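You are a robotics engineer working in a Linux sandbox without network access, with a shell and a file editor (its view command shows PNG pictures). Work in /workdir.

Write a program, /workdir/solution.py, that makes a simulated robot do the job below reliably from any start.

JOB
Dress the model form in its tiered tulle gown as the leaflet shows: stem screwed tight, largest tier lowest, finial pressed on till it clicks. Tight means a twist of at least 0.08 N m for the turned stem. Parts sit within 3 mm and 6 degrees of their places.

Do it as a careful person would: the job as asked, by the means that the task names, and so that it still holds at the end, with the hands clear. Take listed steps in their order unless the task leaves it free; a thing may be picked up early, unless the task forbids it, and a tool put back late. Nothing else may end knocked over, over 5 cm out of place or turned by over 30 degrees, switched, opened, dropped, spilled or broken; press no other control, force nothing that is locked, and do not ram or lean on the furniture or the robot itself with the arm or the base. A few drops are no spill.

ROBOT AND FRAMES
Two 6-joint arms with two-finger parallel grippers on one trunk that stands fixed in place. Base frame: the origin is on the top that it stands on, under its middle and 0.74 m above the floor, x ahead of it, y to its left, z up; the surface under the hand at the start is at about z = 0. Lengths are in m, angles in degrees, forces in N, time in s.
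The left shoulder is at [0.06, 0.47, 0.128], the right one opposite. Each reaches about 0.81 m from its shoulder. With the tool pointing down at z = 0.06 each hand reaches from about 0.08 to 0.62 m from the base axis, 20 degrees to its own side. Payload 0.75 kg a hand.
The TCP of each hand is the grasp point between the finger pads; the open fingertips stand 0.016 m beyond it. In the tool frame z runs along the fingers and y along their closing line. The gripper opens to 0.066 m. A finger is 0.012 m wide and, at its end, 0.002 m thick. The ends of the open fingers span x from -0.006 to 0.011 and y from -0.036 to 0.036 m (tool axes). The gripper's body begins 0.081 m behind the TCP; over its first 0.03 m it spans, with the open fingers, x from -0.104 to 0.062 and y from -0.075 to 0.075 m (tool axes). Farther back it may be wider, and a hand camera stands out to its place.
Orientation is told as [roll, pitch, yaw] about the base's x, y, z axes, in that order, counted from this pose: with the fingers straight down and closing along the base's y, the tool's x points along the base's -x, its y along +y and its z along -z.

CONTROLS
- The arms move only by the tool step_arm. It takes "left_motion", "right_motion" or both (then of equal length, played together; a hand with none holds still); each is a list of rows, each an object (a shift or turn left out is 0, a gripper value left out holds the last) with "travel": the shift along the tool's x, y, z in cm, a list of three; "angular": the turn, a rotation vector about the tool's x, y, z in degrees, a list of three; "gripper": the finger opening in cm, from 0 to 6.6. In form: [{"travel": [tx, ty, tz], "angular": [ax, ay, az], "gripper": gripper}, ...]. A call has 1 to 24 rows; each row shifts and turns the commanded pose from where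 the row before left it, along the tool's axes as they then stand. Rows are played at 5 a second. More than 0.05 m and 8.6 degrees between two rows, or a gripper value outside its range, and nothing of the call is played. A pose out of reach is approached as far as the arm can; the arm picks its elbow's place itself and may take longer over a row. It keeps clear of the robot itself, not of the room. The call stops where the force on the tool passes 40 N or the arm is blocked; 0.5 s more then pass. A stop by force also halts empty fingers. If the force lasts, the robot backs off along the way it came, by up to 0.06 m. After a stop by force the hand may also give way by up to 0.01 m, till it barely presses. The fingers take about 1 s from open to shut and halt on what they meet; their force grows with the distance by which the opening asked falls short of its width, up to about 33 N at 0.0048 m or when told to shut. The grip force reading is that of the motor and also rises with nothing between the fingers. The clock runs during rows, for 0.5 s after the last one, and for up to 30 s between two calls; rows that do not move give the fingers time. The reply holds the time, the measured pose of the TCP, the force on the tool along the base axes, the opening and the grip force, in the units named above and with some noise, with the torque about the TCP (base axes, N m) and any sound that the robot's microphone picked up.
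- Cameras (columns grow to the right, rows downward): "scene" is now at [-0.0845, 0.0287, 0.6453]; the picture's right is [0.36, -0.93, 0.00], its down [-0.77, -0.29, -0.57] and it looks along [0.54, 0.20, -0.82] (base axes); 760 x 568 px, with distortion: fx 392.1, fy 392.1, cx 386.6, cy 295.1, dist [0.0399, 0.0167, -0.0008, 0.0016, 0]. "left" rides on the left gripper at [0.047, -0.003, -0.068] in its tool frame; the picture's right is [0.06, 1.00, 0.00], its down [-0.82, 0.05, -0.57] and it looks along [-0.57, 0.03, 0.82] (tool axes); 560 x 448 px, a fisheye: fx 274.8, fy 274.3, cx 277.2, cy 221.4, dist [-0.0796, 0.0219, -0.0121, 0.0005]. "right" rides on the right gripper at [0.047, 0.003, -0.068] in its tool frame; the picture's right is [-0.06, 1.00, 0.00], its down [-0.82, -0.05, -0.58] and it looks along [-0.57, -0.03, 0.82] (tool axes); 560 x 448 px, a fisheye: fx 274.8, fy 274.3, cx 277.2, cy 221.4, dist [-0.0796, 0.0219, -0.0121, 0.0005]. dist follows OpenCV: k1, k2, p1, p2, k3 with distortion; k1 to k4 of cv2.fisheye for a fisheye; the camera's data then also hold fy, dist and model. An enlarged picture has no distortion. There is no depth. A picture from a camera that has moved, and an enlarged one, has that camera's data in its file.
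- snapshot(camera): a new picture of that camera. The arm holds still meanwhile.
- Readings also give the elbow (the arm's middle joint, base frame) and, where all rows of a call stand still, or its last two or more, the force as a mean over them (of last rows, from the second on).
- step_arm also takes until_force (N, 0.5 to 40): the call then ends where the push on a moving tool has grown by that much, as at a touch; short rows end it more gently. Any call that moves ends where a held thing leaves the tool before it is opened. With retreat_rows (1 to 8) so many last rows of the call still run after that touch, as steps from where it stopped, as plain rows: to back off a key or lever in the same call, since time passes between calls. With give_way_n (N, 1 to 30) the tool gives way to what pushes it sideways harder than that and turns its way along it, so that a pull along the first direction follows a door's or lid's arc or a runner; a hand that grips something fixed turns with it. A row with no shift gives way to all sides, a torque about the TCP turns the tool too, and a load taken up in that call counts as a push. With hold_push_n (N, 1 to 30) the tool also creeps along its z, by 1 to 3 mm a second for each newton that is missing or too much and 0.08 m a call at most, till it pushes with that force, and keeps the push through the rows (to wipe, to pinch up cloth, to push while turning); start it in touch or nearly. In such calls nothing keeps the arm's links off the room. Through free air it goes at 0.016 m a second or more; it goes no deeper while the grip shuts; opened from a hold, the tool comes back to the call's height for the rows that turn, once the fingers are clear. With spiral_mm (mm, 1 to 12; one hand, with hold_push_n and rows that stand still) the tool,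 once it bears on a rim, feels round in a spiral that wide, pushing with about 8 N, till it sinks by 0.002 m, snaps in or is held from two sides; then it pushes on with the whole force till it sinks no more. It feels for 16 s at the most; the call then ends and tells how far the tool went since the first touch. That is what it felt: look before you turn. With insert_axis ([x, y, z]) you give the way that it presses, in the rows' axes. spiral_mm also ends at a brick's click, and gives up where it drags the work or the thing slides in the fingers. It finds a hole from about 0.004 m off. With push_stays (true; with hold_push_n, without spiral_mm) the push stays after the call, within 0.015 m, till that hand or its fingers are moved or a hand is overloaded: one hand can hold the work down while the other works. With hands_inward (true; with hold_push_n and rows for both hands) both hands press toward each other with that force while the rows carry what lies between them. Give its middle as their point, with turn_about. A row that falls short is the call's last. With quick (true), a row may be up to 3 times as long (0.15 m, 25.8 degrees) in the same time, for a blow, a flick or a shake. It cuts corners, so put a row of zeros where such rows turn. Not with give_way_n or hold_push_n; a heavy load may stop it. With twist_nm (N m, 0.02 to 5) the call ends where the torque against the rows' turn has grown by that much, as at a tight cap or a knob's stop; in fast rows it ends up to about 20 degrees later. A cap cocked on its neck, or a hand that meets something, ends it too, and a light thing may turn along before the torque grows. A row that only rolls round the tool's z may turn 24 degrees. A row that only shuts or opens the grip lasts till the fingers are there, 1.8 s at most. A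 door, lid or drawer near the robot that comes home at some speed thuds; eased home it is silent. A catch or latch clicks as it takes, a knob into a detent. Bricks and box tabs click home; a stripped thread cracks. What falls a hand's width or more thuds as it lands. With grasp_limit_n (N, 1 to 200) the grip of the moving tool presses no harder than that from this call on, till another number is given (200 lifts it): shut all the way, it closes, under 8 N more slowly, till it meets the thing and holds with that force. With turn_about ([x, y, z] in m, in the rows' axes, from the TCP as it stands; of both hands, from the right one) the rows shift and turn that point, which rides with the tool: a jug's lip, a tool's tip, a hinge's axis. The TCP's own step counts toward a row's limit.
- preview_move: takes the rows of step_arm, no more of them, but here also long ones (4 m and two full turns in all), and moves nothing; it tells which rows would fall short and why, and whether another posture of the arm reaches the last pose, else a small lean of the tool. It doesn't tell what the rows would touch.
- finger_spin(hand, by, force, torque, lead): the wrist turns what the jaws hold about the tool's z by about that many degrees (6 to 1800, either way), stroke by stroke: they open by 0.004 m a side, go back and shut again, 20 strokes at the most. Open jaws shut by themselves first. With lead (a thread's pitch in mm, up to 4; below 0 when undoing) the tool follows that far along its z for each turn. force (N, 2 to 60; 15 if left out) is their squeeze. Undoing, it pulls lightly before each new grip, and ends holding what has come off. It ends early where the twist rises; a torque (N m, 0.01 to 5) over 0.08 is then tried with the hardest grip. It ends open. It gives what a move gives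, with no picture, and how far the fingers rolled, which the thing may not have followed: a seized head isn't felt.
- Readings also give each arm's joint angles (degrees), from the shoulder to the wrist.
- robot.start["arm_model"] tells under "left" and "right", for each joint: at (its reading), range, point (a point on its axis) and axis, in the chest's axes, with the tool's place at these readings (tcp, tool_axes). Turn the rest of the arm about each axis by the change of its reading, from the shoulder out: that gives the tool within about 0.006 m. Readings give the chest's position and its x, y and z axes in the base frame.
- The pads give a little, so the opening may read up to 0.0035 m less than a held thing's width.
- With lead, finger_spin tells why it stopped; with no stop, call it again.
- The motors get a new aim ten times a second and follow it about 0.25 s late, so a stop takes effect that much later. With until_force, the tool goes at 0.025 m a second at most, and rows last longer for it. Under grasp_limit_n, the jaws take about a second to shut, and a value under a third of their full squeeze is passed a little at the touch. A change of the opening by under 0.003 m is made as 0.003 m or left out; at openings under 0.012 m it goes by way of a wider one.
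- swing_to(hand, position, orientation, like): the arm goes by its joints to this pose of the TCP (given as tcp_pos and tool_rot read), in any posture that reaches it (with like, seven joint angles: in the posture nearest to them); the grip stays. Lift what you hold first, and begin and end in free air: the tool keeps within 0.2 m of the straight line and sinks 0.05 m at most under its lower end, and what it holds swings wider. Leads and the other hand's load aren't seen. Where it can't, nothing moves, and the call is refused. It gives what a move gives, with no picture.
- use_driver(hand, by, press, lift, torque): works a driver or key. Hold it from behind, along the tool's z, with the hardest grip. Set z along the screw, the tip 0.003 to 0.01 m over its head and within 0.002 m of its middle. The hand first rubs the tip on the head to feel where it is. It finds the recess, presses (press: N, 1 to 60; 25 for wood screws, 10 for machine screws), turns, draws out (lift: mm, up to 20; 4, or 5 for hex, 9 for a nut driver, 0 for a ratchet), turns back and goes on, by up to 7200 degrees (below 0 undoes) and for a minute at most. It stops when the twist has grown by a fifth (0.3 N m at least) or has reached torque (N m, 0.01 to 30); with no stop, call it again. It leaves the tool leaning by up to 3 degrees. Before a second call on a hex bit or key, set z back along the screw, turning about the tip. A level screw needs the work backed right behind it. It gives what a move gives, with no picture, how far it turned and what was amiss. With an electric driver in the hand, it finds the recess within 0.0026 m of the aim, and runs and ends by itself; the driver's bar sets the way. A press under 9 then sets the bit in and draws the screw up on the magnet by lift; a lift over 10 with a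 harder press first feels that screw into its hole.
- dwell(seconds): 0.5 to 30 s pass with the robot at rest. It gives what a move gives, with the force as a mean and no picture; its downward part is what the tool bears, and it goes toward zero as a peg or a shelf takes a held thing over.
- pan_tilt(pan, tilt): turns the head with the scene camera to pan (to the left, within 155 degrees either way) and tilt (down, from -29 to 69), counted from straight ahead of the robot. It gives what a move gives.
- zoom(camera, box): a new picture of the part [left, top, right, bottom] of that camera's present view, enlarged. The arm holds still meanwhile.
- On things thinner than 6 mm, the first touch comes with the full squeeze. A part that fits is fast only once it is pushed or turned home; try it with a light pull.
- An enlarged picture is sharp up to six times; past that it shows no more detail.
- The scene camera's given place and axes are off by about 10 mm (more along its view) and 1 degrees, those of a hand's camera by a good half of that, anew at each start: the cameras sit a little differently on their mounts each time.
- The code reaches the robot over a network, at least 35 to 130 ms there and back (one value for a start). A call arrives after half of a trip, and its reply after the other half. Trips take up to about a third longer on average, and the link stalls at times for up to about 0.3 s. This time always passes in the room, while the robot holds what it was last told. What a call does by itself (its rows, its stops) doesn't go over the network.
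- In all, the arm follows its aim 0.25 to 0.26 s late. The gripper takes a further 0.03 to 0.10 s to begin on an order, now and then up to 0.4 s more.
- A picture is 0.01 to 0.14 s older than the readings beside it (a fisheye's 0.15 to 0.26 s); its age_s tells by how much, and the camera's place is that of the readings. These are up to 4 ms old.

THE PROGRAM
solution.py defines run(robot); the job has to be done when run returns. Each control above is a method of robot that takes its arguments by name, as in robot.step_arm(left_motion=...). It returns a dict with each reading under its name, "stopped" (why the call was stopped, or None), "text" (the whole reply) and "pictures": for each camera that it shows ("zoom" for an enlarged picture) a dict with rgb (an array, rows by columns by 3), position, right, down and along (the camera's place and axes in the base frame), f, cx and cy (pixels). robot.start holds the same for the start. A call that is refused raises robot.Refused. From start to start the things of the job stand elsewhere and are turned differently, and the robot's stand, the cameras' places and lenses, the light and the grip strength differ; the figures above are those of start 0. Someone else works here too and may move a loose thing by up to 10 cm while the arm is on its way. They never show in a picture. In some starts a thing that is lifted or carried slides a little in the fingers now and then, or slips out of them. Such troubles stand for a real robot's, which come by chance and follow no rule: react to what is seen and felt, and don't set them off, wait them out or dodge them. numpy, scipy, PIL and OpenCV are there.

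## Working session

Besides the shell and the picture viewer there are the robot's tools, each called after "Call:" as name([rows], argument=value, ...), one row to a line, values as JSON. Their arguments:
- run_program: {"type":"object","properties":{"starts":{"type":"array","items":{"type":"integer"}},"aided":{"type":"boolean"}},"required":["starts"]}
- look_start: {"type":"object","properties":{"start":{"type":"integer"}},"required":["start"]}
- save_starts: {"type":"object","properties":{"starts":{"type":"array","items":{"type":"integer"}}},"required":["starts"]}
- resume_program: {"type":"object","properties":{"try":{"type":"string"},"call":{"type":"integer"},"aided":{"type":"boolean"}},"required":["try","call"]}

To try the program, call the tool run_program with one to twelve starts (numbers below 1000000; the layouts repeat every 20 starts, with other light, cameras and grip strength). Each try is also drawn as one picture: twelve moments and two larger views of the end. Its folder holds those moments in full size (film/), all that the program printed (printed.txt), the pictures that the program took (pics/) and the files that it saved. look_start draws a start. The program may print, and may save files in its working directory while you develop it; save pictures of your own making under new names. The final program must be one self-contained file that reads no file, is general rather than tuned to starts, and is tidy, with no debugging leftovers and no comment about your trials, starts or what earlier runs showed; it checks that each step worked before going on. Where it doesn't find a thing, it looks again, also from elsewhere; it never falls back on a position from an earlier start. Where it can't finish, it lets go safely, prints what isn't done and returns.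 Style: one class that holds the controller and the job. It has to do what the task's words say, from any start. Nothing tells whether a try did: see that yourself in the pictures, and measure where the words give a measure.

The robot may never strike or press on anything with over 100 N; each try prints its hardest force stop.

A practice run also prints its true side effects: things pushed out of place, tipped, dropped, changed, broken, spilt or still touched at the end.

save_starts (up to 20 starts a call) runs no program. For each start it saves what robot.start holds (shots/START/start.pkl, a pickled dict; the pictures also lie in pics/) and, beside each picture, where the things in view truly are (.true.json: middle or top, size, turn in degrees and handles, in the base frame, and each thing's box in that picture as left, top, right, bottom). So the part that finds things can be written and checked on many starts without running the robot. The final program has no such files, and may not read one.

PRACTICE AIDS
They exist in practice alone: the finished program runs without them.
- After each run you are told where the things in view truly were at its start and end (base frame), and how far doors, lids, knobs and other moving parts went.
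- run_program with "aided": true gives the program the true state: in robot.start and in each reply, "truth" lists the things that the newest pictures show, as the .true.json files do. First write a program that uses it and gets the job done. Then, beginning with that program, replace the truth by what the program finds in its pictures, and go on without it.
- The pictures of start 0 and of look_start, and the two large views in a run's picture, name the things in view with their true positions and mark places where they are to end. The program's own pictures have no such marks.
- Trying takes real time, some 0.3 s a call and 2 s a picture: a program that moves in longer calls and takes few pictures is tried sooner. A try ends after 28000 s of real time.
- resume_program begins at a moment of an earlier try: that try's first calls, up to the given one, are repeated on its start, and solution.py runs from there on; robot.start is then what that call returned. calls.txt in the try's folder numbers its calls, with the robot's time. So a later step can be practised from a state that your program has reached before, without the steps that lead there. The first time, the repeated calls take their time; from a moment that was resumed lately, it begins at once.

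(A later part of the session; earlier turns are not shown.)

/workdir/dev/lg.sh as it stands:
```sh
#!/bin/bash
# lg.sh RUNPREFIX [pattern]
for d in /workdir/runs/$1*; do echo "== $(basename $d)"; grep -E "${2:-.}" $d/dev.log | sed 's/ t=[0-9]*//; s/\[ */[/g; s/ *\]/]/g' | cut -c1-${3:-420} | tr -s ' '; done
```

Call:
run_program(starts=[175,176,177,178,179,180,181,182,183,184,185,186])

```text
start 175: the program ran to its end; ended at 779 s after 656 calls; force stops 0; side effects: none; picture: runs/052_start175/film.png
truly, at the start (base frame, m): model form foot middle [0.3, 0.08, 0.017], turned -99.0 degrees; hoop cage middle [0.207, -0.093, 0.038], turned -43.0 degrees; largest tulle tier middle [0.407, 0.452, 0.056], turned 94.0 degrees; large tulle tier middle [0.442, 0.234, 0.046], turned 90.0 degrees; medium tulle tier middle [0.433, -0.08, 0.04], turned 94.0 degrees; small tulle tier middle [0.442, 0.079, 0.033], turned -80.0 degrees; satin sash middle [0.299, 0.267, 0.014], turned -165.0 degrees; model bodice middle [0.203, 0.337, 0.04], turned 162.0 degrees; neck ruff middle [0.244, 0.428, 0.006], turned -54.0 degrees; pearl choker middle [0.317, 0.182, 0.004], turned -37.0 degrees; turned stem middle [0.191, 0.179, 0.014], turned -94.0 degrees; neck finial middle [0.243, 0.213, 0.01], turned 74.0 degrees; feed block middle [0.445, -0.5, 0.027], turned -90.0 degrees; rubber buffer middle [0.295, -0.418, 0.007], turned -90.0 degrees; thumb nut middle [0.445, -0.595, 0.008], turned 90.0 degrees; fluter yoke middle [0.39, -0.325, 0.014], turned -90.0 degrees
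truly, at the end (base frame, m): model form foot middle [0.3, 0.079, 0.017], turned -99.0 degrees; hoop cage middle [0.3, 0.079, 0.058], turned -23.0 degrees; largest tulle tier middle [0.3, 0.079, 0.062], turned 39.0 degrees; large tulle tier middle [0.301, 0.079, 0.094], turned 60.0 degrees; medium tulle tier middle [0.301, 0.079, 0.123], turned 115.0 degrees; small tulle tier middle [0.301, 0.079, 0.152], turned -138.0 degrees; satin sash middle [0.3, 0.079, 0.186], turned 138.0 degrees; model bodice middle [0.301, 0.08, 0.228], turned 145.0 degrees; neck ruff middle [0.3, 0.079, 0.246], turned -69.0 degrees; pearl choker middle [0.299, 0.079, 0.255], turned 100.0 degrees; turned stem middle [0.3, 0.079, 0.046], turned -139.0 degrees; neck finial middle [0.3, 0.079, 0.273], turned 102.0 degrees; rubber buffer middle [0.295, -0.418, 0.007], turned -90.0 degrees; half bearing middle [0.22, -0.418, 0.008], turned -90.0 degrees; feed block middle [0.445, -0.5, 0.027], turned -90.0 degrees; rubber buffer middle [0.295, -0.362, 0.007], turned -90.0 degrees
The form is dressed.

start 176: the program ran to its end; ended at 916 s after 957 calls; force stops 0; side effects: none; picture: runs/052_start176/film.png
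truly, at the start (base frame, m): model form foot middle [0.322, 0.076, 0.017], turned -10.0 degrees; hoop cage middle [0.155, -0.143, 0.038], turned 87.0 degrees; largest tulle tier middle [0.43, 0.44, 0.056], turned 90.0 degrees; large tulle tier middle [0.436, 0.24, 0.046], turned 91.0 degrees; medium tulle tier middle [0.451, -0.133, 0.04], turned 93.0 degrees; small tulle tier middle [0.46, 0.078, 0.033], turned 86.0 degrees; satin sash middle [0.269, 0.368, 0.014], turned -161.0 degrees; model bodice middle [0.249, 0.217, 0.04], turned -3.0 degrees; neck ruff middle [0.248, 0.467, 0.006], turned -86.0 degrees; pearl choker middle [0.224, 0.024, 0.004], turned 61.0 degrees; turned stem middle [0.157, 0.365, 0.014], turned -60.0 degrees; neck finial middle [0.312, 0.42, 0.01], turned -174.0 degrees; double bearing middle [0.295, -0.25, 0.015], turned -90.0 degrees; chalk cartridge middle [0.395, 0.635, 0.022], turned 90.0 degrees; half bearing middle [0.22, -0.25, 0.008], turned -90.0 degrees; double bearing middle [0.295, -0.306, 0.015], turned -90.0 degrees
truly, at the end (base frame, m): model form foot middle [0.322, 0.076, 0.017], turned -11.0 degrees; largest tulle tier middle [0.322, 0.076, 0.062], turned 40.0 degrees; large tulle tier middle [0.322, 0.076, 0.094], turned 60.0 degrees; medium tulle tier middle [0.323, 0.076, 0.123], turned 113.0 degrees; small tulle tier middle [0.322, 0.076, 0.152], turned 106.0 degrees; satin sash middle [0.322, 0.076, 0.186], turned 119.0 degrees; model bodice middle [0.323, 0.075, 0.228], turned -3.0 degrees; neck ruff middle [0.323, 0.076, 0.246], turned -145.0 degrees; pearl choker middle [0.322, 0.075, 0.255], turned 11.0 degrees; turned stem middle [0.322, 0.076, 0.046], turned -30.0 degrees; neck finial middle [0.323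, 0.076, 0.273], turned 138.0 degrees; rubber buffer middle [0.295, -0.418, 0.007], turned -90.0 degrees; feed block middle [0.445, -0.5, 0.027], turned -90.0 degrees; half bearing middle [0.22, -0.418, 0.008], turned -90.0 degrees; rubber buffer middle [0.295, -0.362, 0.007], turned -90.0 degrees; half bearing middle [0.22, -0.362, 0.008], turned -90.0 degrees
The form is dressed.

start 177: the program ran to its end; ended at 906 s after 985 calls; force stops 0; side effects: none; picture: runs/052_start177/film.png
truly, at the start (base frame, m): model form foot middle [0.284, 0.057, 0.017], turned -88.0 degrees; hoop cage middle [0.219, -0.125, 0.038], turned -52.0 degrees; largest tulle tier middle [0.363, 0.459, 0.056], turned -121.0 degrees; large tulle tier middle [0.431, 0.251, 0.046], turned 90.0 degrees; medium tulle tier middle [0.401, -0.136, 0.04], turned -111.0 degrees; small tulle tier middle [0.423, 0.056, 0.033], turned -11.0 degrees; satin sash middle [0.126, 0.007, 0.014], turned -14.0 degrees; model bodice middle [0.077, 0.186, 0.04], turned -71.0 degrees; neck ruff middle [0.308, 0.25, 0.006], turned -175.0 degrees; pearl choker middle [0.292, 0.144, 0.004], turned 171.0 degrees; turned stem middle [0.214, 0.256, 0.014], turned 154.0 degrees; neck finial middle [0.2, 0.491, 0.01], turned -109.0 degrees; double bearing middle [0.295, -0.25, 0.015], turned -90.0 degrees; half bearing middle [0.22, -0.25, 0.008], turned -90.0 degrees; gown leaflet middle [0.629, 0.195, 0.133], turned -90.0 degrees; double bearing middle [0.295, -0.306, 0.015], turned -90.0 degrees
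truly, at the end (base frame, m): model form foot middle [0.285, 0.055, 0.017], turned -90.0 degrees; largest tulle tier middle [0.285, 0.054, 0.062], turned 180.0 degrees; large tulle tier middle [0.285, 0.054, 0.094], turned 51.0 degrees; medium tulle tier middle [0.285, 0.054, 0.123], turned -91.0 degrees; small tulle tier middle [0.285, 0.054, 0.152], turned -22.0 degrees; satin sash middle [0.285, 0.054, 0.186], turned -83.0 degrees; model bodice middle [0.284, 0.054, 0.228], turned -51.0 degrees; neck ruff middle [0.285, 0.054, 0.246], turned 166.0 degrees; pearl choker middle [0.285, 0.054, 0.255], turned -159.0 degrees; turned stem middle [0.285, 0.055, 0.046], turned 172.0 degrees; neck finial middle [0.285, 0.054, 0.273], turned 134.0 degrees; rubber buffer middle [0.295, -0.418, 0.007], turned -90.0 degrees; feed block middle [0.445, -0.5, 0.027], turned -90.0 degrees; half bearing middle [0.22, -0.418, 0.008], turned -90.0 degrees; rubber buffer middle [0.295, -0.362, 0.007], turned -90.0 degrees; half bearing middle [0.22, -0.362, 0.008], turned -90.0 degrees
The form is dressed.

start 178: the program ran to its end; ended at 756 s after 620 calls; force stops 0; side effects: none; picture: runs/052_start178/film.png
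truly, at the start (base frame, m): model form foot middle [0.282, 0.074, 0.017], turned -93.0 degrees; hoop cage middle [0.207, -0.124, 0.038], turned -60.0 degrees; largest tulle tier middle [0.425, 0.442, 0.056], turned 86.0 degrees; large tulle tier middle [0.44, 0.255, 0.046], turned 90.0 degrees; medium tulle tier middle [0.381, -0.15, 0.04], turned -170.0 degrees; small tulle tier middle [0.442, 0.089, 0.033], turned 158.0 degrees; satin sash middle [0.221, 0.341, 0.014], turned 159.0 degrees; model bodice middle [0.162, 0.074, 0.04], turned -48.0 degrees; neck ruff middle [0.175, 0.189, 0.006], turned -117.0 degrees; pearl choker middle [0.317, 0.233, 0.004], turned -66.0 degrees; turned stem middle [0.281, 0.336, 0.014], turned -170.0 degrees; neck finial middle [0.081, 0.171, 0.01], turned 25.0 degrees; feed block middle [0.445, -0.5, 0.027], turned -90.0 degrees; rubber buffer middle [0.295, -0.418, 0.007], turned -90.0 degrees; thumb nut middle [0.445, -0.595, 0.008], turned 90.0 degrees; fluter yoke middle [0.39, -0.325, 0.014], turned -90.0 degrees
truly, at the end (base frame, m): model form foot middle [0.283, 0.073, 0.017], turned -93.0 degrees; hoop cage middle [0.283, 0.073, 0.058], turned -39.0 degrees; largest tulle tier middle [0.283, 0.073, 0.062], turned 36.0 degrees; large tulle tier middle [0.283, 0.073, 0.094], turned 50.0 degrees; medium tulle tier middle [0.283, 0.073, 0.123], turned -141.0 degrees; small tulle tier middle [0.282, 0.073, 0.152], turned 178.0 degrees; satin sash middle [0.283, 0.073, 0.186], turned 139.0 degrees; model bodice middle [0.282, 0.072, 0.228], turned -38.0 degrees; neck ruff middle [0.284, 0.074, 0.246], turned -128.0 degrees; pearl choker middle [0.283, 0.073, 0.255], turned -106.0 degrees; turned stem middle [0.283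, 0.073, 0.046], turned 129.0 degrees; neck finial middle [0.283, 0.073, 0.273], turned 120.0 degrees; rubber buffer middle [0.295, -0.418, 0.007], turned -90.0 degrees; feed block middle [0.445, -0.5, 0.027], turned -90.0 degrees; half bearing middle [0.22, -0.418, 0.008], turned -90.0 degrees; rubber buffer middle [0.295, -0.362, 0.007], turned -90.0 degrees
The form is dressed.

start 179: the program ran to its end; ended at 908 s after 1079 calls; force stops 0; side effects: none; picture: runs/052_start179/film.png
truly, at the start (base frame, m): model form foot middle [0.32, 0.072, 0.017], turned 95.0 degrees; hoop cage middle [0.226, -0.102, 0.038], turned -106.0 degrees; largest tulle tier middle [0.494, 0.462, 0.056], turned -72.0 degrees; large tulle tier middle [0.42, 0.247, 0.046], turned 89.0 degrees; medium tulle tier middle [0.422, -0.115, 0.04], turned -114.0 degrees; small tulle tier middle [0.448, 0.059, 0.033], turned 90.0 degrees; satin sash middle [0.285, 0.257, 0.014], turned -51.0 degrees; model bodice middle [0.181, 0.547, 0.04], turned -129.0 degrees; neck ruff middle [0.181, 0.302, 0.006], turned 100.0 degrees; pearl choker middle [0.197, 0.015, 0.004], turned -152.0 degrees; turned stem middle [0.296, 0.175, 0.014], turned 68.0 degrees; neck finial middle [0.139, 0.123, 0.01], turned 129.0 degrees; feed block middle [0.445, -0.5, 0.027], turned -90.0 degrees; rubber buffer middle [0.295, -0.418, 0.007], turned -90.0 degrees; thumb nut middle [0.445, -0.595, 0.008], turned 90.0 degrees; fluter yoke middle [0.39, -0.325, 0.014], turned -90.0 degrees
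truly, at the end (base frame, m): model form foot middle [0.321, 0.069, 0.017], turned 94.0 degrees; hoop cage middle [0.321, 0.069, 0.058], turned -96.0 degrees; largest tulle tier middle [0.321, 0.069, 0.062], turned -123.0 degrees; large tulle tier middle [0.321, 0.069, 0.094], turned 70.0 degrees; medium tulle tier middle [0.322, 0.069, 0.123], turned -93.0 degrees; small tulle tier middle [0.322, 0.069, 0.152], turned 84.0 degrees; satin sash middle [0.322, 0.069, 0.186], turned -41.0 degrees; model bodice middle [0.322, 0.07, 0.228], turned 151.0 degrees; neck ruff middle [0.322, 0.069, 0.246], turned 58.0 degrees; pearl choker middle [0.321, 0.069, 0.255], turned 109.0 degrees; turned stem middle [0.321, 0.069, 0.046], turned 128.0 degrees; neck finial middle [0.322, 0.069, 0.273], turned 162.0 degrees; rubber buffer middle [0.295, -0.418, 0.007], turned -90.0 degrees; feed block middle [0.445, -0.5, 0.027], turned -90.0 degrees; half bearing middle [0.22, -0.418, 0.008], turned -90.0 degrees; rubber buffer middle [0.295, -0.362, 0.007], turned -90.0 degrees
Setback: the left arm stopped: stopped in row 6 (left hand): the held thing left the tool; the commanded pose is now the measured one
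The form is dressed.

start 180: the program ran to its end; ended at 1117 s after 1268 calls; force stops 0; side effects: none; picture: runs/052_start180/film.png
truly, at the start (base frame, m): model form foot middle [0.288, 0.11, 0.017], turned -93.0 degrees; hoop cage middle [0.185, -0.145, 0.038], turned 103.0 degrees; largest tulle tier middle [0.391, 0.477, 0.056], turned -140.0 degrees; large tulle tier middle [0.442, 0.234, 0.046], turned 90.0 degrees; medium tulle tier middle [0.421, -0.079, 0.04], turned -79.0 degrees; small tulle tier middle [0.444, 0.072, 0.033], turned 84.0 degrees; satin sash middle [0.279, 0.29, 0.014], turned 141.0 degrees; model bodice middle [0.134, 0.168, 0.04], turned 169.0 degrees; neck ruff middle [0.18, 0.36, 0.006], turned 26.0 degrees; pearl choker middle [0.125, 0.066, 0.004], turned -38.0 degrees; turned stem middle [0.263, 0.007, 0.014], turned 19.0 degrees; neck finial middle [0.199, 0.258, 0.01], turned -110.0 degrees; double bearing middle [0.295, -0.25, 0.015], turned -90.0 degrees; half bearing middle [0.22, -0.25, 0.008], turned -90.0 degrees; double bearing middle [0.295, -0.306, 0.015], turned -90.0 degrees; chalk cartridge middle [0.395, 0.635, 0.022], turned 90.0 degrees
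truly, at the end (base frame, m): model form foot middle [0.288, 0.11, 0.017], turned -93.0 degrees; hoop cage middle [0.288, 0.11, 0.058], turned 124.0 degrees; largest tulle tier middle [0.288, 0.11, 0.062], turned 167.0 degrees; large tulle tier middle [0.288, 0.11, 0.094], turned 81.0 degrees; medium tulle tier middle [0.288, 0.11, 0.123], turned -78.0 degrees; small tulle tier middle [0.288, 0.11, 0.152], turned 105.0 degrees; satin sash middle [0.288, 0.11, 0.186], turned 81.0 degrees; model bodice middle [0.288, 0.111, 0.228], turned 180.0 degrees; neck ruff middle [0.262, 0.265, 0.006], turned 11.0 degrees; pearl choker middle [0.125, 0.066, 0.004], turned -38.0 degrees; turned stem middle [0.288, 0.11, 0.046], turned -71.0 degrees; neck finial middle [0.199, 0.258, 0.01], turned -110.0 degrees; rubber buffer middle [0.295, -0.418, 0.007], turned -90.0 degrees; feed block middle [0.445, -0.5, 0.027], turned -90.0 degrees; half bearing middle [0.22, -0.418, 0.008], turned -90.0 degrees; rubber buffer middle [0.295, -0.362, 0.007], turned -90.0 degrees
Setback: the right arm stopped: stopped in row 24 (right hand): the arm was blocked; the commanded pose is now the measured one
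Setback: the right arm stopped: out of reach
Setback: the right arm stopped: out of reach
Setback: the right arm stopped: out of reach
Setback: the right arm stopped: out of reach
Setback: the right arm stopped: out of reach
Setback: the turned stem is not where it was
Setback: the left arm stopped: stopped in row 17 (left hand): the held thing left the tool; the commanded pose is now the measured one
Setback: the neck ruff is not in the fingers
Setback: the neck ruff is not in the fingers
Setback: the neck ruff is not in the fingers
Setback: the neck ruff is not in the fingers
Setback: the neck ruff is not in the fingers
Setback: the neck ruff is not in the fingers
Setback: the neck ruff is not in the fingers
Setback: the neck ruff is not in the fingers
Setback: the neck ruff is not in the fingers
Setback: the neck ruff is not in the fingers
Setback: the neck ruff is not in the fingers
Setback: the neck ruff is not in the fingers
Not done: neck ruff, pearl choker, finial

start 181: the program ran to its end; ended at 810 s after 688 calls; force stops 0; side effects: none; picture: runs/052_start181/film.png
truly, at the start (base frame, m): model form foot middle [0.241, 0.108, 0.017], turned 173.0 degrees; hoop cage middle [0.136, -0.07, 0.038], turned -27.0 degrees; largest tulle tier middle [0.435, 0.428, 0.056], turned 90.0 degrees; large tulle tier middle [0.429, 0.243, 0.046], turned 82.0 degrees; medium tulle tier middle [0.416, -0.099, 0.04], turned 28.0 degrees; small tulle tier middle [0.384, 0.067, 0.033], turned 76.0 degrees; satin sash middle [0.213, 0.243, 0.014], turned 139.0 degrees; model bodice middle [0.102, 0.139, 0.04], turned -157.0 degrees; neck ruff middle [0.273, 0.328, 0.006], turned -10.0 degrees; pearl choker middle [0.293, 0.219, 0.004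], turned 167.0 degrees; turned stem middle [0.099, 0.232, 0.014], turned 59.0 degrees; neck finial middle [0.275, 0.442, 0.01], turned 143.0 degrees; feed block middle [0.445, -0.5, 0.027], turned -90.0 degrees; rubber buffer middle [0.295, -0.418, 0.007], turned -90.0 degrees; thumb nut middle [0.445, -0.595, 0.008], turned 90.0 degrees; fluter yoke middle [0.39, -0.325, 0.014], turned -90.0 degrees
truly, at the end (base frame, m): model form foot middle [0.242, 0.107, 0.017], turned 172.0 degrees; hoop cage middle [0.242, 0.107, 0.058], turned -38.0 degrees; largest tulle tier middle [0.242, 0.107, 0.062], turned 42.0 degrees; large tulle tier middle [0.242, 0.106, 0.094], turned 52.0 degrees; medium tulle tier middle [0.242, 0.107, 0.123], turned 46.0 degrees; small tulle tier middle [0.242, 0.107, 0.152], turned 56.0 degrees; satin sash middle [0.242, 0.106, 0.186], turned 150.0 degrees; model bodice middle [0.242, 0.108, 0.228], turned -159.0 degrees; neck ruff middle [0.242, 0.107, 0.246], turned -39.0 degrees; pearl choker middle [0.242, 0.107, 0.255], turned -3.0 degrees; turned stem middle [0.242, 0.107, 0.046], turned 99.0 degrees; neck finial middle [0.242, 0.107, 0.273], turned 106.0 degrees; rubber buffer middle [0.295, -0.418, 0.007], turned -90.0 degrees; half bearing middle [0.22, -0.418, 0.008], turned -90.0 degrees; feed block middle [0.445, -0.5, 0.027], turned -90.0 degrees; rubber buffer middle [0.295, -0.362, 0.007], turned -90.0 degrees
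The form is dressed.

start 182: the program ran to its end; ended at 770 s after 816 calls; force stops 0; side effects: none; picture: runs/052_start182/film.png
truly, at the start (base frame, m): model form foot middle [0.196, 0.177, 0.017], turned -154.0 degrees; hoop cage middle [0.318, -0.026, 0.038], turned -122.0 degrees; largest tulle tier middle [0.411, 0.437, 0.056], turned 90.0 degrees; large tulle tier middle [0.44, 0.255, 0.046], turned 90.0 degrees; medium tulle tier middle [0.514, -0.116, 0.04], turned -170.0 degrees; small tulle tier middle [0.465, 0.08, 0.033], turned 90.0 degrees; satin sash middle [0.312, 0.149, 0.014], turned 130.0 degrees; model bodice middle [0.255, 0.498, 0.04], turned 170.0 degrees; neck ruff middle [0.065, 0.335, 0.006], turned 69.0 degrees; pearl choker middle [0.093, 0.077, 0.004], turned -96.0 degrees; turned stem middle [0.258, 0.325, 0.014], turned 68.0 degrees; neck finial middle [0.264, 0.425, 0.01], turned -85.0 degrees; feed block middle [0.445, -0.5, 0.027], turned -90.0 degrees; rubber buffer middle [0.295, -0.418, 0.007], turned -90.0 degrees; thumb nut middle [0.445, -0.595, 0.008], turned 90.0 degrees; fluter yoke middle [0.39, -0.325, 0.014], turned -90.0 degrees
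truly, at the end (base frame, m): model form foot middle [0.197, 0.174, 0.017], turned -155.0 degrees; hoop cage middle [0.197, 0.174, 0.058], turned -132.0 degrees; largest tulle tier middle [0.197, 0.174, 0.062], turned 32.0 degrees; large tulle tier middle [0.197, 0.174, 0.094], turned 60.0 degrees; medium tulle tier middle [0.197, 0.174, 0.123], turned -160.0 degrees; small tulle tier middle [0.198, 0.174, 0.152], turned 71.0 degrees; satin sash middle [0.197, 0.174, 0.186], turned 59.0 degrees; model bodice middle [0.198, 0.173, 0.228], turned 63.0 degrees; neck ruff middle [0.198, 0.174, 0.246], turned 59.0 degrees; pearl choker middle [0.197, 0.173, 0.255], turned 83.0 degrees; turned stem middle [0.197, 0.174, 0.046], turned 83.0 degrees; neck finial middle [0.197, 0.173, 0.273], turned 109.0 degrees; rubber buffer middle [0.295, -0.418, 0.007], turned -90.0 degrees; half bearing middle [0.22, -0.418, 0.008], turned -90.0 degrees; feed block middle [0.445, -0.5, 0.027], turned -90.0 degrees; rubber buffer middle [0.295, -0.362, 0.007], turned -90.0 degrees
Setback: the left arm stopped: stopped in row 24 (left hand): the held thing left the tool; the commanded pose is now the measured one
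The form is dressed.

start 183: the program ran to its end; ended at 876 s after 852 calls; force stops 0; side effects: none; picture: runs/052_start183/film.png
truly, at the start (base frame, m): model form foot middle [0.273, 0.075, 0.017], turned -2.0 degrees; hoop cage middle [0.269, -0.127, 0.038], turned -45.0 degrees; largest tulle tier middle [0.386, 0.451, 0.056], turned 89.0 degrees; large tulle tier middle [0.44, 0.255, 0.046], turned 90.0 degrees; medium tulle tier middle [0.47, -0.157, 0.04], turned 106.0 degrees; small tulle tier middle [0.413, 0.036, 0.033], turned 65.0 degrees; satin sash middle [0.189, 0.306, 0.014], turned -99.0 degrees; model bodice middle [0.247, 0.428, 0.04], turned -16.0 degrees; neck ruff middle [0.294, 0.269, 0.006], turned -112.0 degrees; pearl choker middle [0.153, 0.047, 0.004], turned -27.0 degrees; turned stem middle [0.316, 0.188, 0.014], turned -135.0 degrees; neck finial middle [0.209, 0.246, 0.01], turned -149.0 degrees; feed block middle [0.445, -0.5, 0.027], turned -90.0 degrees; rubber buffer middle [0.295, -0.418, 0.007], turned -90.0 degrees; thumb nut middle [0.445, -0.595, 0.008], turned 90.0 degrees; fluter yoke middle [0.39, -0.325, 0.014], turned -90.0 degrees
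truly, at the end (base frame, m): model form foot middle [0.274, 0.074, 0.017], turned -3.0 degrees; largest tulle tier middle [0.274, 0.074, 0.062], turned 30.0 degrees; large tulle tier middle [0.274, 0.074, 0.094], turned 51.0 degrees; medium tulle tier middle [0.274, 0.074, 0.123], turned 136.0 degrees; small tulle tier middle [0.274, 0.073, 0.152], turned 105.0 degrees; satin sash middle [0.274, 0.073, 0.186], turned -129.0 degrees; model bodice middle [0.273, 0.072, 0.228], turned -66.0 degrees; neck ruff middle [0.274, 0.073, 0.246], turned -133.0 degrees; pearl choker middle [0.275, 0.073, 0.255], turned 173.0 degrees; turned stem middle [0.274, 0.074, 0.046], turned 157.0 degrees; neck finial middle [0.274, 0.073, 0.273], turned 164.0 degrees; rubber buffer middle [0.295, -0.418, 0.007], turned -90.0 degrees; half bearing middle [0.22, -0.418, 0.008], turned -90.0 degrees; feed block middle [0.445, -0.5, 0.027], turned -90.0 degrees; rubber buffer middle [0.295, -0.362, 0.007], turned -90.0 degrees; half bearing middle [0.22, -0.362, 0.008], turned -90.0 degrees
The form is dressed.

start 184: the program ran to its end; ended at 788 s after 988 calls; force stops 0; side effects: none; picture: runs/052_start184/film.png
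truly, at the start (base frame, m): model form foot middle [0.317, 0.054, 0.017], turned -115.0 degrees; hoop cage middle [0.153, 0.089, 0.038], turned -87.0 degrees; largest tulle tier middle [0.436, 0.455, 0.056], turned 88.0 degrees; large tulle tier middle [0.396, 0.231, 0.046], turned 84.0 degrees; medium tulle tier middle [0.316, -0.138, 0.04], turned 108.0 degrees; small tulle tier middle [0.456, 0.08, 0.033], turned 88.0 degrees; satin sash middle [0.208, 0.202, 0.014], turned 132.0 degrees; model bodice middle [0.271, 0.381, 0.04], turned 176.0 degrees; neck ruff middle [0.092, 0.283, 0.006], turned 114.0 degrees; pearl choker middle [0.271, 0.284, 0.004], turned -110.0 degrees; turned stem middle [0.189, 0.314, 0.014], turned -19.0 degrees; neck finial middle [0.285, 0.467, 0.01], turned 63.0 degrees; double bearing middle [0.295, -0.25, 0.015], turned -90.0 degrees; half bearing middle [0.22, -0.25, 0.008], turned -90.0 degrees; double bearing middle [0.295, -0.306, 0.015], turned -90.0 degrees; half bearing middle [0.22, -0.306, 0.008], turned -90.0 degrees
truly, at the end (base frame, m): model form foot middle [0.318, 0.053, 0.017], turned -115.0 degrees; hoop cage middle [0.318, 0.053, 0.058], turned -67.0 degrees; largest tulle tier middle [0.318, 0.053, 0.062], turned 28.0 degrees; large tulle tier middle [0.318, 0.053, 0.094], turned 64.0 degrees; medium tulle tier middle [0.318, 0.053, 0.123], turned 108.0 degrees; small tulle tier middle [0.318, 0.053, 0.152], turned 109.0 degrees; satin sash middle [0.318, 0.053, 0.186], turned 132.0 degrees; model bodice middle [0.319, 0.055, 0.228], turned 137.0 degrees; neck ruff middle [0.318, 0.053, 0.246], turned 154.0 degrees; pearl choker middle [0.318, 0.054, 0.255], turned -130.0 degrees; turned stem middle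 [0.318, 0.053, 0.046], turned 47.0 degrees; neck finial middle [0.319, 0.054, 0.273], turned 67.0 degrees; rubber buffer middle [0.295, -0.418, 0.007], turned -90.0 degrees; feed block middle [0.445, -0.5, 0.027], turned -90.0 degrees; half bearing middle [0.22, -0.418, 0.008], turned -90.0 degrees; rubber buffer middle [0.295, -0.362, 0.007], turned -90.0 degrees
Setback: the finial is not in the fingers
The form is dressed.

start 185: the program ran to its end; ended at 924 s after 869 calls; force stops 0; side effects: none; picture: runs/052_start185/film.png
truly, at the start (base frame, m): model form foot middle [0.079, 0.225, 0.017], turned -90.0 degrees; hoop cage middle [0.192, -0.08, 0.038], turned -75.0 degrees; largest tulle tier middle [0.38, 0.464, 0.056], turned -88.0 degrees; large tulle tier middle [0.411, 0.279, 0.046], turned 89.0 degrees; medium tulle tier middle [0.464, -0.151, 0.04], turned 177.0 degrees; small tulle tier middle [0.439, 0.001, 0.033], turned 100.0 degrees; satin sash middle [0.389, 0.124, 0.014], turned 155.0 degrees; model bodice middle [0.223, 0.093, 0.04], turned -15.0 degrees; neck ruff middle [0.244, 0.179, 0.006], turned -29.0 degrees; pearl choker middle [0.328, -0.012, 0.004], turned -69.0 degrees; turned stem middle [0.179, 0.271, 0.014], turned -128.0 degrees; neck finial middle [0.305, 0.091, 0.01], turned 175.0 degrees; feed block middle [0.445, -0.5, 0.027], turned -90.0 degrees; rubber buffer middle [0.295, -0.418, 0.007], turned -90.0 degrees; thumb nut middle [0.445, -0.595, 0.008], turned 90.0 degrees; fluter yoke middle [0.39, -0.325, 0.014], turned -90.0 degrees
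truly, at the end (base frame, m): model form foot middle [0.079, 0.224, 0.017], turned -91.0 degrees; hoop cage middle [0.079, 0.224, 0.058], turned -86.0 degrees; largest tulle tier middle [0.08, 0.224, 0.062], turned -168.0 degrees; large tulle tier middle [0.08, 0.224, 0.094], turned 39.0 degrees; medium tulle tier middle [0.08, 0.224, 0.123], turned -160.0 degrees; small tulle tier middle [0.08, 0.224, 0.152], turned 69.0 degrees; satin sash middle [0.08, 0.224, 0.186], turned 114.0 degrees; model bodice middle [0.079, 0.223, 0.228], turned -35.0 degrees; neck ruff middle [0.079, 0.224, 0.246], turned -80.0 degrees; pearl choker middle [0.08, 0.224, 0.255], turned -75.0 degrees; turned stem middle [0.079, 0.224, 0.046], turned 159.0 degrees; neck finial middle [0.08, 0.224, 0.273], turned 85.0 degrees; rubber buffer middle [0.295, -0.418, 0.007], turned -90.0 degrees; feed block middle [0.445, -0.5, 0.027], turned -90.0 degrees; half bearing middle [0.22, -0.418, 0.008], turned -90.0 degrees; rubber buffer middle [0.295, -0.362, 0.007], turned -90.0 degrees
Setback: the left arm stopped: stopped in row 9 (left hand): the held thing left the tool; the commanded pose is now the measured one
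The form is dressed.

start 186: the program ran to its end; ended at 910 s after 1151 calls; force stops 0; side effects: none; picture: runs/052_start186/film.png
truly, at the start (base frame, m): model form foot middle [0.271, 0.069, 0.017], turned -67.0 degrees; hoop cage middle [0.202, -0.149, 0.038], turned 5.0 degrees; largest tulle tier middle [0.43, 0.44, 0.056], turned 90.0 degrees; large tulle tier middle [0.44, 0.255, 0.046], turned 90.0 degrees; medium tulle tier middle [0.422, -0.152, 0.04], turned 94.0 degrees; small tulle tier middle [0.458, 0.095, 0.033], turned 85.0 degrees; satin sash middle [0.267, 0.19, 0.014], turned -121.0 degrees; model bodice middle [0.225, 0.279, 0.04], turned 168.0 degrees; neck ruff middle [0.287, 0.475, 0.006], turned -22.0 degrees; pearl choker middle [0.405, -0.009, 0.004], turned 13.0 degrees; turned stem middle [0.1, 0.15, 0.014], turned -97.0 degrees; neck finial middle [0.047, 0.341, 0.01], turned -177.0 degrees; double bearing middle [0.295, -0.25, 0.015], turned -90.0 degrees; half bearing middle [0.22, -0.25, 0.008], turned -90.0 degrees; double bearing middle [0.295, -0.306, 0.015], turned -90.0 degrees; fluter yoke middle [0.39, -0.325, 0.014], turned -90.0 degrees
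truly, at the end (base frame, m): model form foot middle [0.272, 0.068, 0.017], turned -68.0 degrees; hoop cage middle [0.272, 0.068, 0.058], turned 6.0 degrees; largest tulle tier middle [0.272, 0.068, 0.062], turned 31.0 degrees; large tulle tier middle [0.272, 0.067, 0.094], turned 51.0 degrees; medium tulle tier middle [0.271, 0.067, 0.123], turned 125.0 degrees; small tulle tier middle [0.271, 0.067, 0.152], turned 115.0 degrees; satin sash middle [0.271, 0.067, 0.186], turned 131.0 degrees; model bodice middle [0.271, 0.068, 0.228], turned 173.0 degrees; neck ruff middle [0.271, 0.067, 0.246], turned -124.0 degrees; pearl choker middle [0.271, 0.067, 0.255], turned 72.0 degrees; turned stem middle [0.272, 0.068, 0.046], turned -55.0 degrees; neck finial middle [0.271, 0.067, 0.273], turned 132.0 degrees; rubber buffer middle [0.295, -0.418, 0.007], turned -90.0 degrees; feed block middle [0.445, -0.5, 0.027], turned -90.0 degrees; half bearing middle [0.22, -0.418, 0.008], turned -90.0 degrees; rubber buffer middle [0.295, -0.362, 0.007], turned -90.0 degrees
Setback: the left arm stopped: stopped in row 6 (left hand): the held thing left the tool; the commanded pose is now the measured one
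The form is dressed.
```

```bash
cd /workdir/dev; ./lg.sh 052_start180 '.' 260 | grep -v guesses | sed -n '14,75p'; head -60 ../runs/052_start180/calls.txt | cut -c1-200 | sed -n '18,60p'
```

```text
[17] PRINT Setback: the right arm stopped: out of reach
[22] CHECKPOINT foot
[31] fit scene foot r4 pw 0.67 at [295.6 117. 19.5] mv [-2.3 -0.5 3.5] tilt 1.0 dt 1.0
[32] fit scene stem r4 pw 0.50 at [257.3 15. 17.6] mv [-2.1 0.2 3.4] tilt 91.0 dt 1.4
[33] fit scene cage r4 pw 0.61 at [181.4 -138.6 61.8] mv [-0.9 0.3 1.8] tilt 0.4 dt 0.4
[34] fit scene largest r4 pw 0.61 at [387. 488.4 100.7] mv [-2.4 -2.4 2.7] tilt 0.5 dt 0.5
[35] fit scene large r4 pw 0.60 at [437.4 243. 80.1] mv [-2. -0.9 2.1] tilt 0.3 dt 0.3
[36] fit scene medium r4 pw 0.57 at [418.4 -70.1 65.3] mv [-0.5 -0. 0.3] tilt 0.7 dt 0.7
[37] fit scene small r4 pw 0.61 at [440.9 80.9 53.2] mv [-2.2 -0.4 2.2] tilt 0.5 dt 0.5
[38] fit scene sash r4 pw 0.55 at [276.4 299.4 15.1] mv [-0.8 -0.7 1.1] tilt 0.5 dt 0.5
[39] fit scene bodice r4 pw 0.52 at [131.6 175. 67.6] mv [-0.7 -0.6 1.6] tilt 0.7 dt 0.7
[40] fit scene ruff r4 pw 0.61 at [178.7 368.4 10.9] mv [-1.9 -2.2 3.9] tilt 1.5 dt 1.5
[41] fit scene choker r4 pw 0.68 at [126.4 74.5 1.9] mv [-1.8 -0.7 -2.1] tilt 0.4 dt 0.4
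[42] fit scene finial r4 pw 0.64 at [201.1 268.4 7.] mv [1.4 1. -3.] tilt 91.7 dt 0.4
[44] fit right medium r60 pw 0.51 at [422.6 -81.9 64.3] mv [0.5 -12.1 -0.7] tilt 0.9 dt 0.9
[45] fit right medium r5 pw 0.58 at [422.4 -82.1 64.7] mv [-0.2 -0.3 0.3] tilt 0.7 dt 0.3
[47] fit right cage r45 pw 0.59 at [182.1 -149.5 59.] mv [0.2 -5.4 -1.] tilt 1.3 dt 1.3
[48] fit right cage r5 pw 0.59 at [182.6 -149.3 58.4] mv [0.4 0.2 -0.6] tilt 0.9 dt 0.4
[51] fit right cage r30 pw 0.53 at [186.6 -141.2 59.5] mv [2.2 3.7 -0.5] tilt 0.4 dt 0.4
[52] fit right cage r5 pw 0.52 at [186.5 -141.4 59.5] mv [-0.1 -0.1 0.1] tilt 0.2 dt 0.3
[54] fit right cage r20 pw 0.58 at [184.8 -142.3 60.2] mv [0.2 0.4 0.2] tilt 0.1 dt 0.1
[56] fit right cage r20 pw 0.57 at [184.6 -142.2 59.4] mv [0.2 0.9 -0.6] tilt 0.0 dt 0.0
[58] fit right cage r20 pw 0.58 at [184.7 -142.8 59.4] mv [0.2 0.2 -0.6] tilt 0.2 dt 0.2
[60] fit scene medium r4 pw 0.57 at [420.1 -76.3 65.3] mv [-0.1 0.1 0.3] tilt 0.2 dt 0.2
[61] fit scene cage r4 pw 0.62 at [185.4 -143.4 58.] mv [0.8 -0.6 -1.9] tilt 0.4 dt 0.4
[61] errors left [0.0, 0.0, 0.0, 0.0, 0.0, 0.0, 0.0, 0.0, 0.0, 0.0, 0.0, 0.0, 0.0, 0.0, 0.0, 0.0, 0.0, 0.0]
[61] errors right [0.2, 0.0, -0.1, -0.4, 0.3, 1.6, -0.3, 2.4, 0.1, 0.1, 0.2, 0.0, 4.3, 2.6, 0.2, 0.3, 0.1, 0.1]
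[61] errors scene [0.0, 0.0, 0.0, 0.0, 0.0, 0.0, 0.0, 0.0, 0.0, 0.0, 0.0, 0.0, 5.3, 2.7, 3.2, -0.4, -0.3, 0.4]
[63] fit scene cage r4 pw 0.62 at [185.4 -143.5 58.] mv [0.8 -0.6 -2.] tilt 0.4 dt 0.4
[64] fit scene choker r4 pw 0.67 at [125.6 68.6 2.5] mv [0.5 0.1 -1.5] tilt 0.3 dt 0.3
[66] fit left largest r60 pw 0.51 at [388. 485.8 101.6] mv [-4.6 5. 3.6] tilt 3.0 dt 3.0
[67] fit left largest r5 pw 0.59 at [388.4 486.1 98.7] mv [0.3 0.3 -2.9] tilt 4.5 dt 2.7
[70] fit left large r45 pw 0.53 at [448.2 221. 77.6] mv [-2.3 -7.4 -0.4] tilt 1.0 dt 1.0
[71] fit left large r5 pw 0.65 at [448.3 220.8 77.2] mv [0.1 -0.2 -0.4] tilt 0.9 dt 0.3
[74] fit left large r30 pw 0.56 at [451.6 228.8 78.5] mv [1.6 2.5 0.5] tilt 0.1 dt 0.1
[75] fit left large r5 pw 0.55 at [451.5 228.7 78.7] mv [-0.1 -0. 0.2] tilt 0.2 dt 0.1
[76] fit left small r20 pw 0.52 at [451.7 65. 51.3] mv [-0.5 0.5 0.3] tilt 0.6 dt 0.6
[78] fit left largest r20 pw 0.59 at [403.3 470.5 97.5] mv [-0.3 -0.5 -0.5] tilt 0.2 dt 0.2
[80] fit left largest r20 pw 0.56 at [404. 470.2 97.6] mv [-0.1 -0.1 -0.4] tilt 0.2 dt 0.2
[82] fit left large r20 pw 0.56 at [451.5 226.2 77.8] mv [0.1 0.4 -0.2] tilt 0.1 dt 0.1
[83] fit left small r20 pw 0.26 at [452.6 63.9 50.3] mv [0.3 -0.3 -0.7] tilt 0.3 dt 0.3
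[85] fit scene largest r4 pw 0.61 at [403.9 469.9 98.3] mv [-0.3 -0.2 0.3] tilt 0.4 dt 0.4
[86] fit scene large r4 pw 0.59 at [451.3 225.8 78.2] mv [-0.3 -0.1 0.3] tilt 0.1 dt 0.1
[87] fit scene small r4 pw 0.61 at [451.6 64.2 51.7] mv [-0.7 -0.1 0.7] tilt 0.3 dt 0.3
[87] errors left [-0.0, 0.1, -0.2, -2.4, -3.4, 1.7, -0.0, 0.0, 0.1, 0.0, -0.0, -0.0, -2.6, -1.7, -3.2, 0.2, -0.2, -0.1]
[87] errors right [-0.4, 0.0, -0.1, -0.4, 0.3, 1.6, 2.5, -3.6, 0.1, 0.1, 0.2, -0.0, 4.3, 2.6, 0.2, 0.3, 0.1, 0.1]
[87] errors scene [0.0, 0.0, 0.0, 0.0, 0.0, 0.0, 0.0, 0.0, 0.0, 0.0, 0.0, 0.0, 11.6, -1.9, 6.9, -0.4, 0.1, 0.8]
[89] fit scene cage r4 pw 0.61 at [191.7 -151. 57.6] mv [1. -0.7 -2.3] tilt 0.5 dt 0.5
[90] fit scene choker r4 pw 0.67 at [133.9 61.6 2.3] mv [0.6 0.1 -1.7] tilt 0.3 dt 0.3
[92] fit scene cage r4 pw 0.61 at [191.8 -151.1 57.4] mv [1.1 -0.8 -2.5] tilt 0.5 dt 0.5
[93] fit scene choker r4 pw 0.68 at [133.7 61.6 2.8] mv [0.4 0.1 -1.2] tilt 0.3 dt 0.3
[94] CHECKPOINT stem
[95] fit scene foot r8 pw 0.61 at [298.1 104.4 15.2] mv [0.5 0.1 -0.8] tilt 0.8 dt 0.8
[97] fit scene cage r4 pw 0.61 at [191.9 -151.3 57.4] mv [1.1 -0.8 -2.6] tilt 0.5 dt 0.5
[98] fit scene choker r4 pw 0.67 at [134. 61.3 2.2] mv [0.6 0.2 -1.8] tilt 0.3 dt 0.3
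[309] MOVE stem right from [270. 1. 14.] to [305. -135. 14.] lean -1.0 -0.0 
[311] fit right stem r15 pw 0.06 at [256. -10.1 -2.2] mv [-13.9 -11.3 -16.1] tilt 88.3 dt 4.2
[311] PRINT Setback: the turned stem is not where it was
[314] CHECKPOINT stem
[316] fit left stem r20 pw 0.14 at [315.5 103.4 39.2] mv [17.8 -0.7 -6.8] tilt 3.3 dt 3.3
[318] fit left stem r20 pw 0.09 at [290.6 105.9 43.7] mv [-7.1 1.8 -2.3] tilt 2.0 dt 2.0
[319] fit scene foot r8 pw 0.45 at [298.4 104.3 14.7] mv [0.8 0.2 -1.3] tilt 0.8 dt 0.8
18 23.0 s dwell
19 24.0 s swing_to
20 29.0 s step_arm
21 30.8 s step_arm
22 31.8 s dwell
23 33.0 s pan_tilt
24 33.0 s snapshot
25 33.1 s zoom
26 33.2 s zoom
27 33.3 s zoom
28 33.4 s zoom
29 33.5 s zoom
30 33.5 s zoom
31 34.9 s zoom
32 46.1 s zoom
33 46.3 s zoom
34 46.5 s zoom
35 46.7 s zoom
36 46.9 s zoom
37 47.0 s zoom
38 47.2 s zoom
39 47.4 s zoom
40 47.6 s zoom
41 47.8 s zoom
42 48.0 s zoom
43 51.7 s step_arm
44 51.8 s zoom
45 52.0 s zoom
46 54.8 s step_arm
47 54.9 s zoom
48 55.0 s zoom
49 60.8 s step_arm
50 64.4 s step_arm
51 64.5 s zoom
52 64.7 s zoom
53 68.4 s step_arm
54 68.5 s zoom
55 70.8 s step_arm
56 70.9 s zoom
57 74.6 s step_arm
58 74.7 s zoom
59 78.2 s step_arm
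60 78.3 s zoom
```

```bash
cd /workdir/dev; ./lg.sh 052_start180 '.' 260 | awk '/CHECKPOINT ruff/{f=1} f' | head -48; ls ../runs/052_start180/fits | grep ruff | grep -v -E 'pkl|webp' | tr '\n' ' '
```

```text
[807] CHECKPOINT ruff
[809] fit scene bodice r8 pw 0.56 at [293.3 103.7 256.2] mv [-2.7 -0.8 2.2] tilt 1.5 dt 1.5
[811] fit scene choker r4 pw 0.69 at [133.3 62. 2.7] mv [0.4 0.1 -1.3] tilt 0.2 dt 0.2
[824] MOVE ruff left from [191. 356. 7.] FORM [296. 104. 248.] lean 10.0 10.0 
[826] fit left ruff r15 pw 0.51 at [191.4 356.2 7.7] mv [0.1 0.6 0.7] tilt 1.9 dt 1.9
[833] settle 0.8 z 7.3 1.4,-0.1,0.4:2 -1.1,0.8,-0.2:-0 -1.2,0.6,-0.1:0 -0.5,1.1,-0.3:-0 -1.0,-0.0,-0.3:-0 0.3,-0.3,0.4:-0
[836] fit left ruff r8 pw 0.60 at [190.6 357.2 32.2] mv [-0.1 0.2 0.9] tilt 0.3 dt 0.4
[836] picked load [1.1 -0.3 14.7] F [0.48 -0.12 -2.3] w 23.2 ff 19.2
 [837] step_arm NOTE heard: thud | stopped in row 17 (left hand): the held thing left the tool; the commanded pose is now the measured one
[837] PRINT Setback: the left arm stopped: stopped in row 17 (left hand): the held thing left the tool; the commanded pose is now the measured one
[842] CHECKPOINT ruff
[844] fit left ruff r20 pw 0.39 at [295.8 104.2 248.4] mv [0.2 -0.2 0.7] tilt 1.2 dt 1.2
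[846] fit left ruff r20 pw 0.38 at [295.9 104.1 247.3] mv [0.3 -0.3 -0.4] tilt 0.5 dt 0.5
[847] fit scene bodice r8 pw 0.41 at [290.8 103.2 258.6] mv [-4.9 -1.2 4.7] tilt 2.0 dt 2.0
[850] fit scene choker r4 pw 0.68 at [133.5 62.1 2.1] mv [0.6 0.2 -1.9] tilt 0.2 dt 0.2
[856] guesses ruff 0 [(52, [284.0, 241.0, 7.0])]
[857] fit scene ruff r4 pw 0.54 at [284.6 240.9 6.3] mv [0.1 0. -0.7] tilt 1.3 dt 1.3
[863] MOVE ruff left from [284. 241. 7.] FORM [296. 104. 248.] lean -20.0 -20.0 
[865] fit left ruff r15 pw 0.57 at [284.2 241.1 5.9] mv [0.1 0.5 -1.1] tilt 1.2 dt 1.2
[873] settle 0.8 z 6.5 0.3,-0.5,5.7:21 0.4,-0.7,5.8:9 0.3,-0.7,6.0:3 -1.2,0.8,6.2:-0 1.1,-0.3,8.2:-0 2.6,-0.4,7.8:1 0.3,-0.3,5.9:6
[875] PRINT Setback: the neck ruff is not in the fingers
[879] CHECKPOINT ruff
[881] fit left ruff r20 pw 0.38 at [295.3 105.3 248.8] mv [-0.1 1. 1.1] tilt 0.4 dt 0.4
[883] fit left ruff r20 pw 0.32 at [296.1 104. 246.8] mv [0.7 -0.4 -0.9] tilt 0.5 dt 0.5
[884] fit scene bodice r8 pw 0.55 at [293. 103.7 256.2] mv [-2.4 -0.6 2.3] tilt 1.4 dt 1.4
[887] fit scene choker r4 pw 0.70 at [133.4 62.2 2.4] mv [0.6 0.1 -1.6] tilt 0.2 dt 0.2
[893] guesses ruff 0 [(52, [285.0, 240.0, 7.0])]
[894] fit scene ruff r4 pw 0.54 at [285.2 239.9 6.4] mv [0.2 0.1 -0.6] tilt 1.2 dt 1.2
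[900] MOVE ruff left from [285. 240. 7.] FORM [295. 104. 248.] lean -30.0 -30.0 
[902] fit left ruff r15 pw 0.65 at [284.8 239.5 6.9] mv [0. -0.2 -0.1] tilt 0.3 dt 0.3
[906] settle 0.8 z 5.5 0.3,-1.1,6.5:15 0.4,-1.3,6.7:7 -0.0,-0.2,6.2:-0
[908] PRINT Setback: the neck ruff is not in the fingers
[912] CHECKPOINT ruff
[914] fit left ruff r20 pw 0.38 at [295.5 103.3 249.1] mv [0.2 -1. 1.4] tilt 0.9 dt 0.9
[916] fit left ruff r20 pw 0.33 at [295.5 103.9 247.1] mv [0.2 -0.4 -0.6] tilt 0.5 dt 0.5
[917] fit scene bodice r8 pw 0.55 at [291.2 103.4 257.8] mv [-4. -0.9 3.9] tilt 1.9 dt 1.9
[920] fit scene choker r4 pw 0.69 at [133.5 62.2 2.2] mv [0.6 0.2 -1.8] tilt 0.2 dt 0.2
[926] guesses ruff 0 [(47, [283.0, 242.0, 7.0])]
[927] fit scene ruff r4 pw 0.54 at [282.6 242.2 6.9] mv [-0.1 -0. -0.1] tilt 1.2 dt 1.2
[933] MOVE ruff left from [282. 242. 7.] FORM [295. 104. 248.] lean -10.0 -10.0 
[935] fit left ruff r15 pw 0.46 at [282.5 242.8 5.8] mv [-0. 0.6 -1.2] tilt 0.9 dt 0.9
[943] settle 0.8 z 7.2 0.5,-1.4,5.1:24 0.6,-1.5,5.2:9 0.8,-0.2,5.3:-1 0.5,0.5,6.6:-1 -1.6,1.1,5.6:3 -1.6,0.8,5.6:4 -0.2,-0.4,5.6:7
[945] PRINT Setback: the neck ruff is not in the fingers
[949] CHECKPOINT ruff
[951] fit left ruff r20 pw 0.40 at [295.3 104.4 248.3] mv [0.2 0.2 0.6] tilt 0.5 dt 0.5
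[953] fit left ruff r20 pw 0.34 at [295.6 103.9 247.3] mv [0.6 -0.3 -0.4] tilt 0.5 dt 0.5
[954] fit scene bodice r8 pw 0.55 at [291.3 103.4 257.5] mv [-3.7 -0.9 3.6] tilt 1.9 dt 1.9
[957] fit scene choker r4 pw 0.68 at [133.7 62.2 1.6] mv [0.8 0.2 -2.4] tilt 0.2 dt 0.2
0040_scene_ruff.jpg 0826_left_ruff.jpg 0836_left_ruff.jpg 0844_left_ruff.jpg 0846_left_ruff.jpg 0857_scene_ruff.jpg 0865_left_ruff.jpg 0881_left_ruff.jpg 0883_left_ruff.jpg 0894_scene_ruff.jpg 0902_left_ruff.jpg 0914_left_ruff.jpg 0916_left_ruff.jpg 0927_scene_ruff.jpg 0935_left_ruff.jpg 0951_left_ruff.jpg 0953_left_ruff.jpg 0964_scene_ruff.jpg 0974_left_ruff.jpg 0988_left_ruff.jpg 0990_left_ruff.jpg 1001_scene_ruff.jpg 1010_left_ruff.jpg 1025_left_ruff.jpg 1027_left_ruff.jpg 1038_scene_ruff.jpg 1046_left_ruff.jpg 1060_left_ruff.jpg 1062_left_ruff.jpg 1073_scene_ruff.jpg 1081_left_ruff.jpg 1097_left_ruff.jpg 1099_left_ruff.jpg 1109_scene_ruff.jpg 1117_left_ruff.jpg 1132_left_ruff.jpg 1134_left_ruff.jpg 1144_scene_ruff.jpg 1152_left_ruff.jpg 1165_left_ruff.jpg 1167_left_ruff.jpg 1177_scene_ruff.jpg 1186_left_ruff.jpg 1198_left_ruff.jpg 1200_left_ruff.jpg 1211_scene_ruff.jpg 1220_left_ruff.jpg 1236_left_ruff.jpg 1238_left_ruff.jpg 1249_scene_ruff.jpg 1259_left_ruff.jpg 
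```

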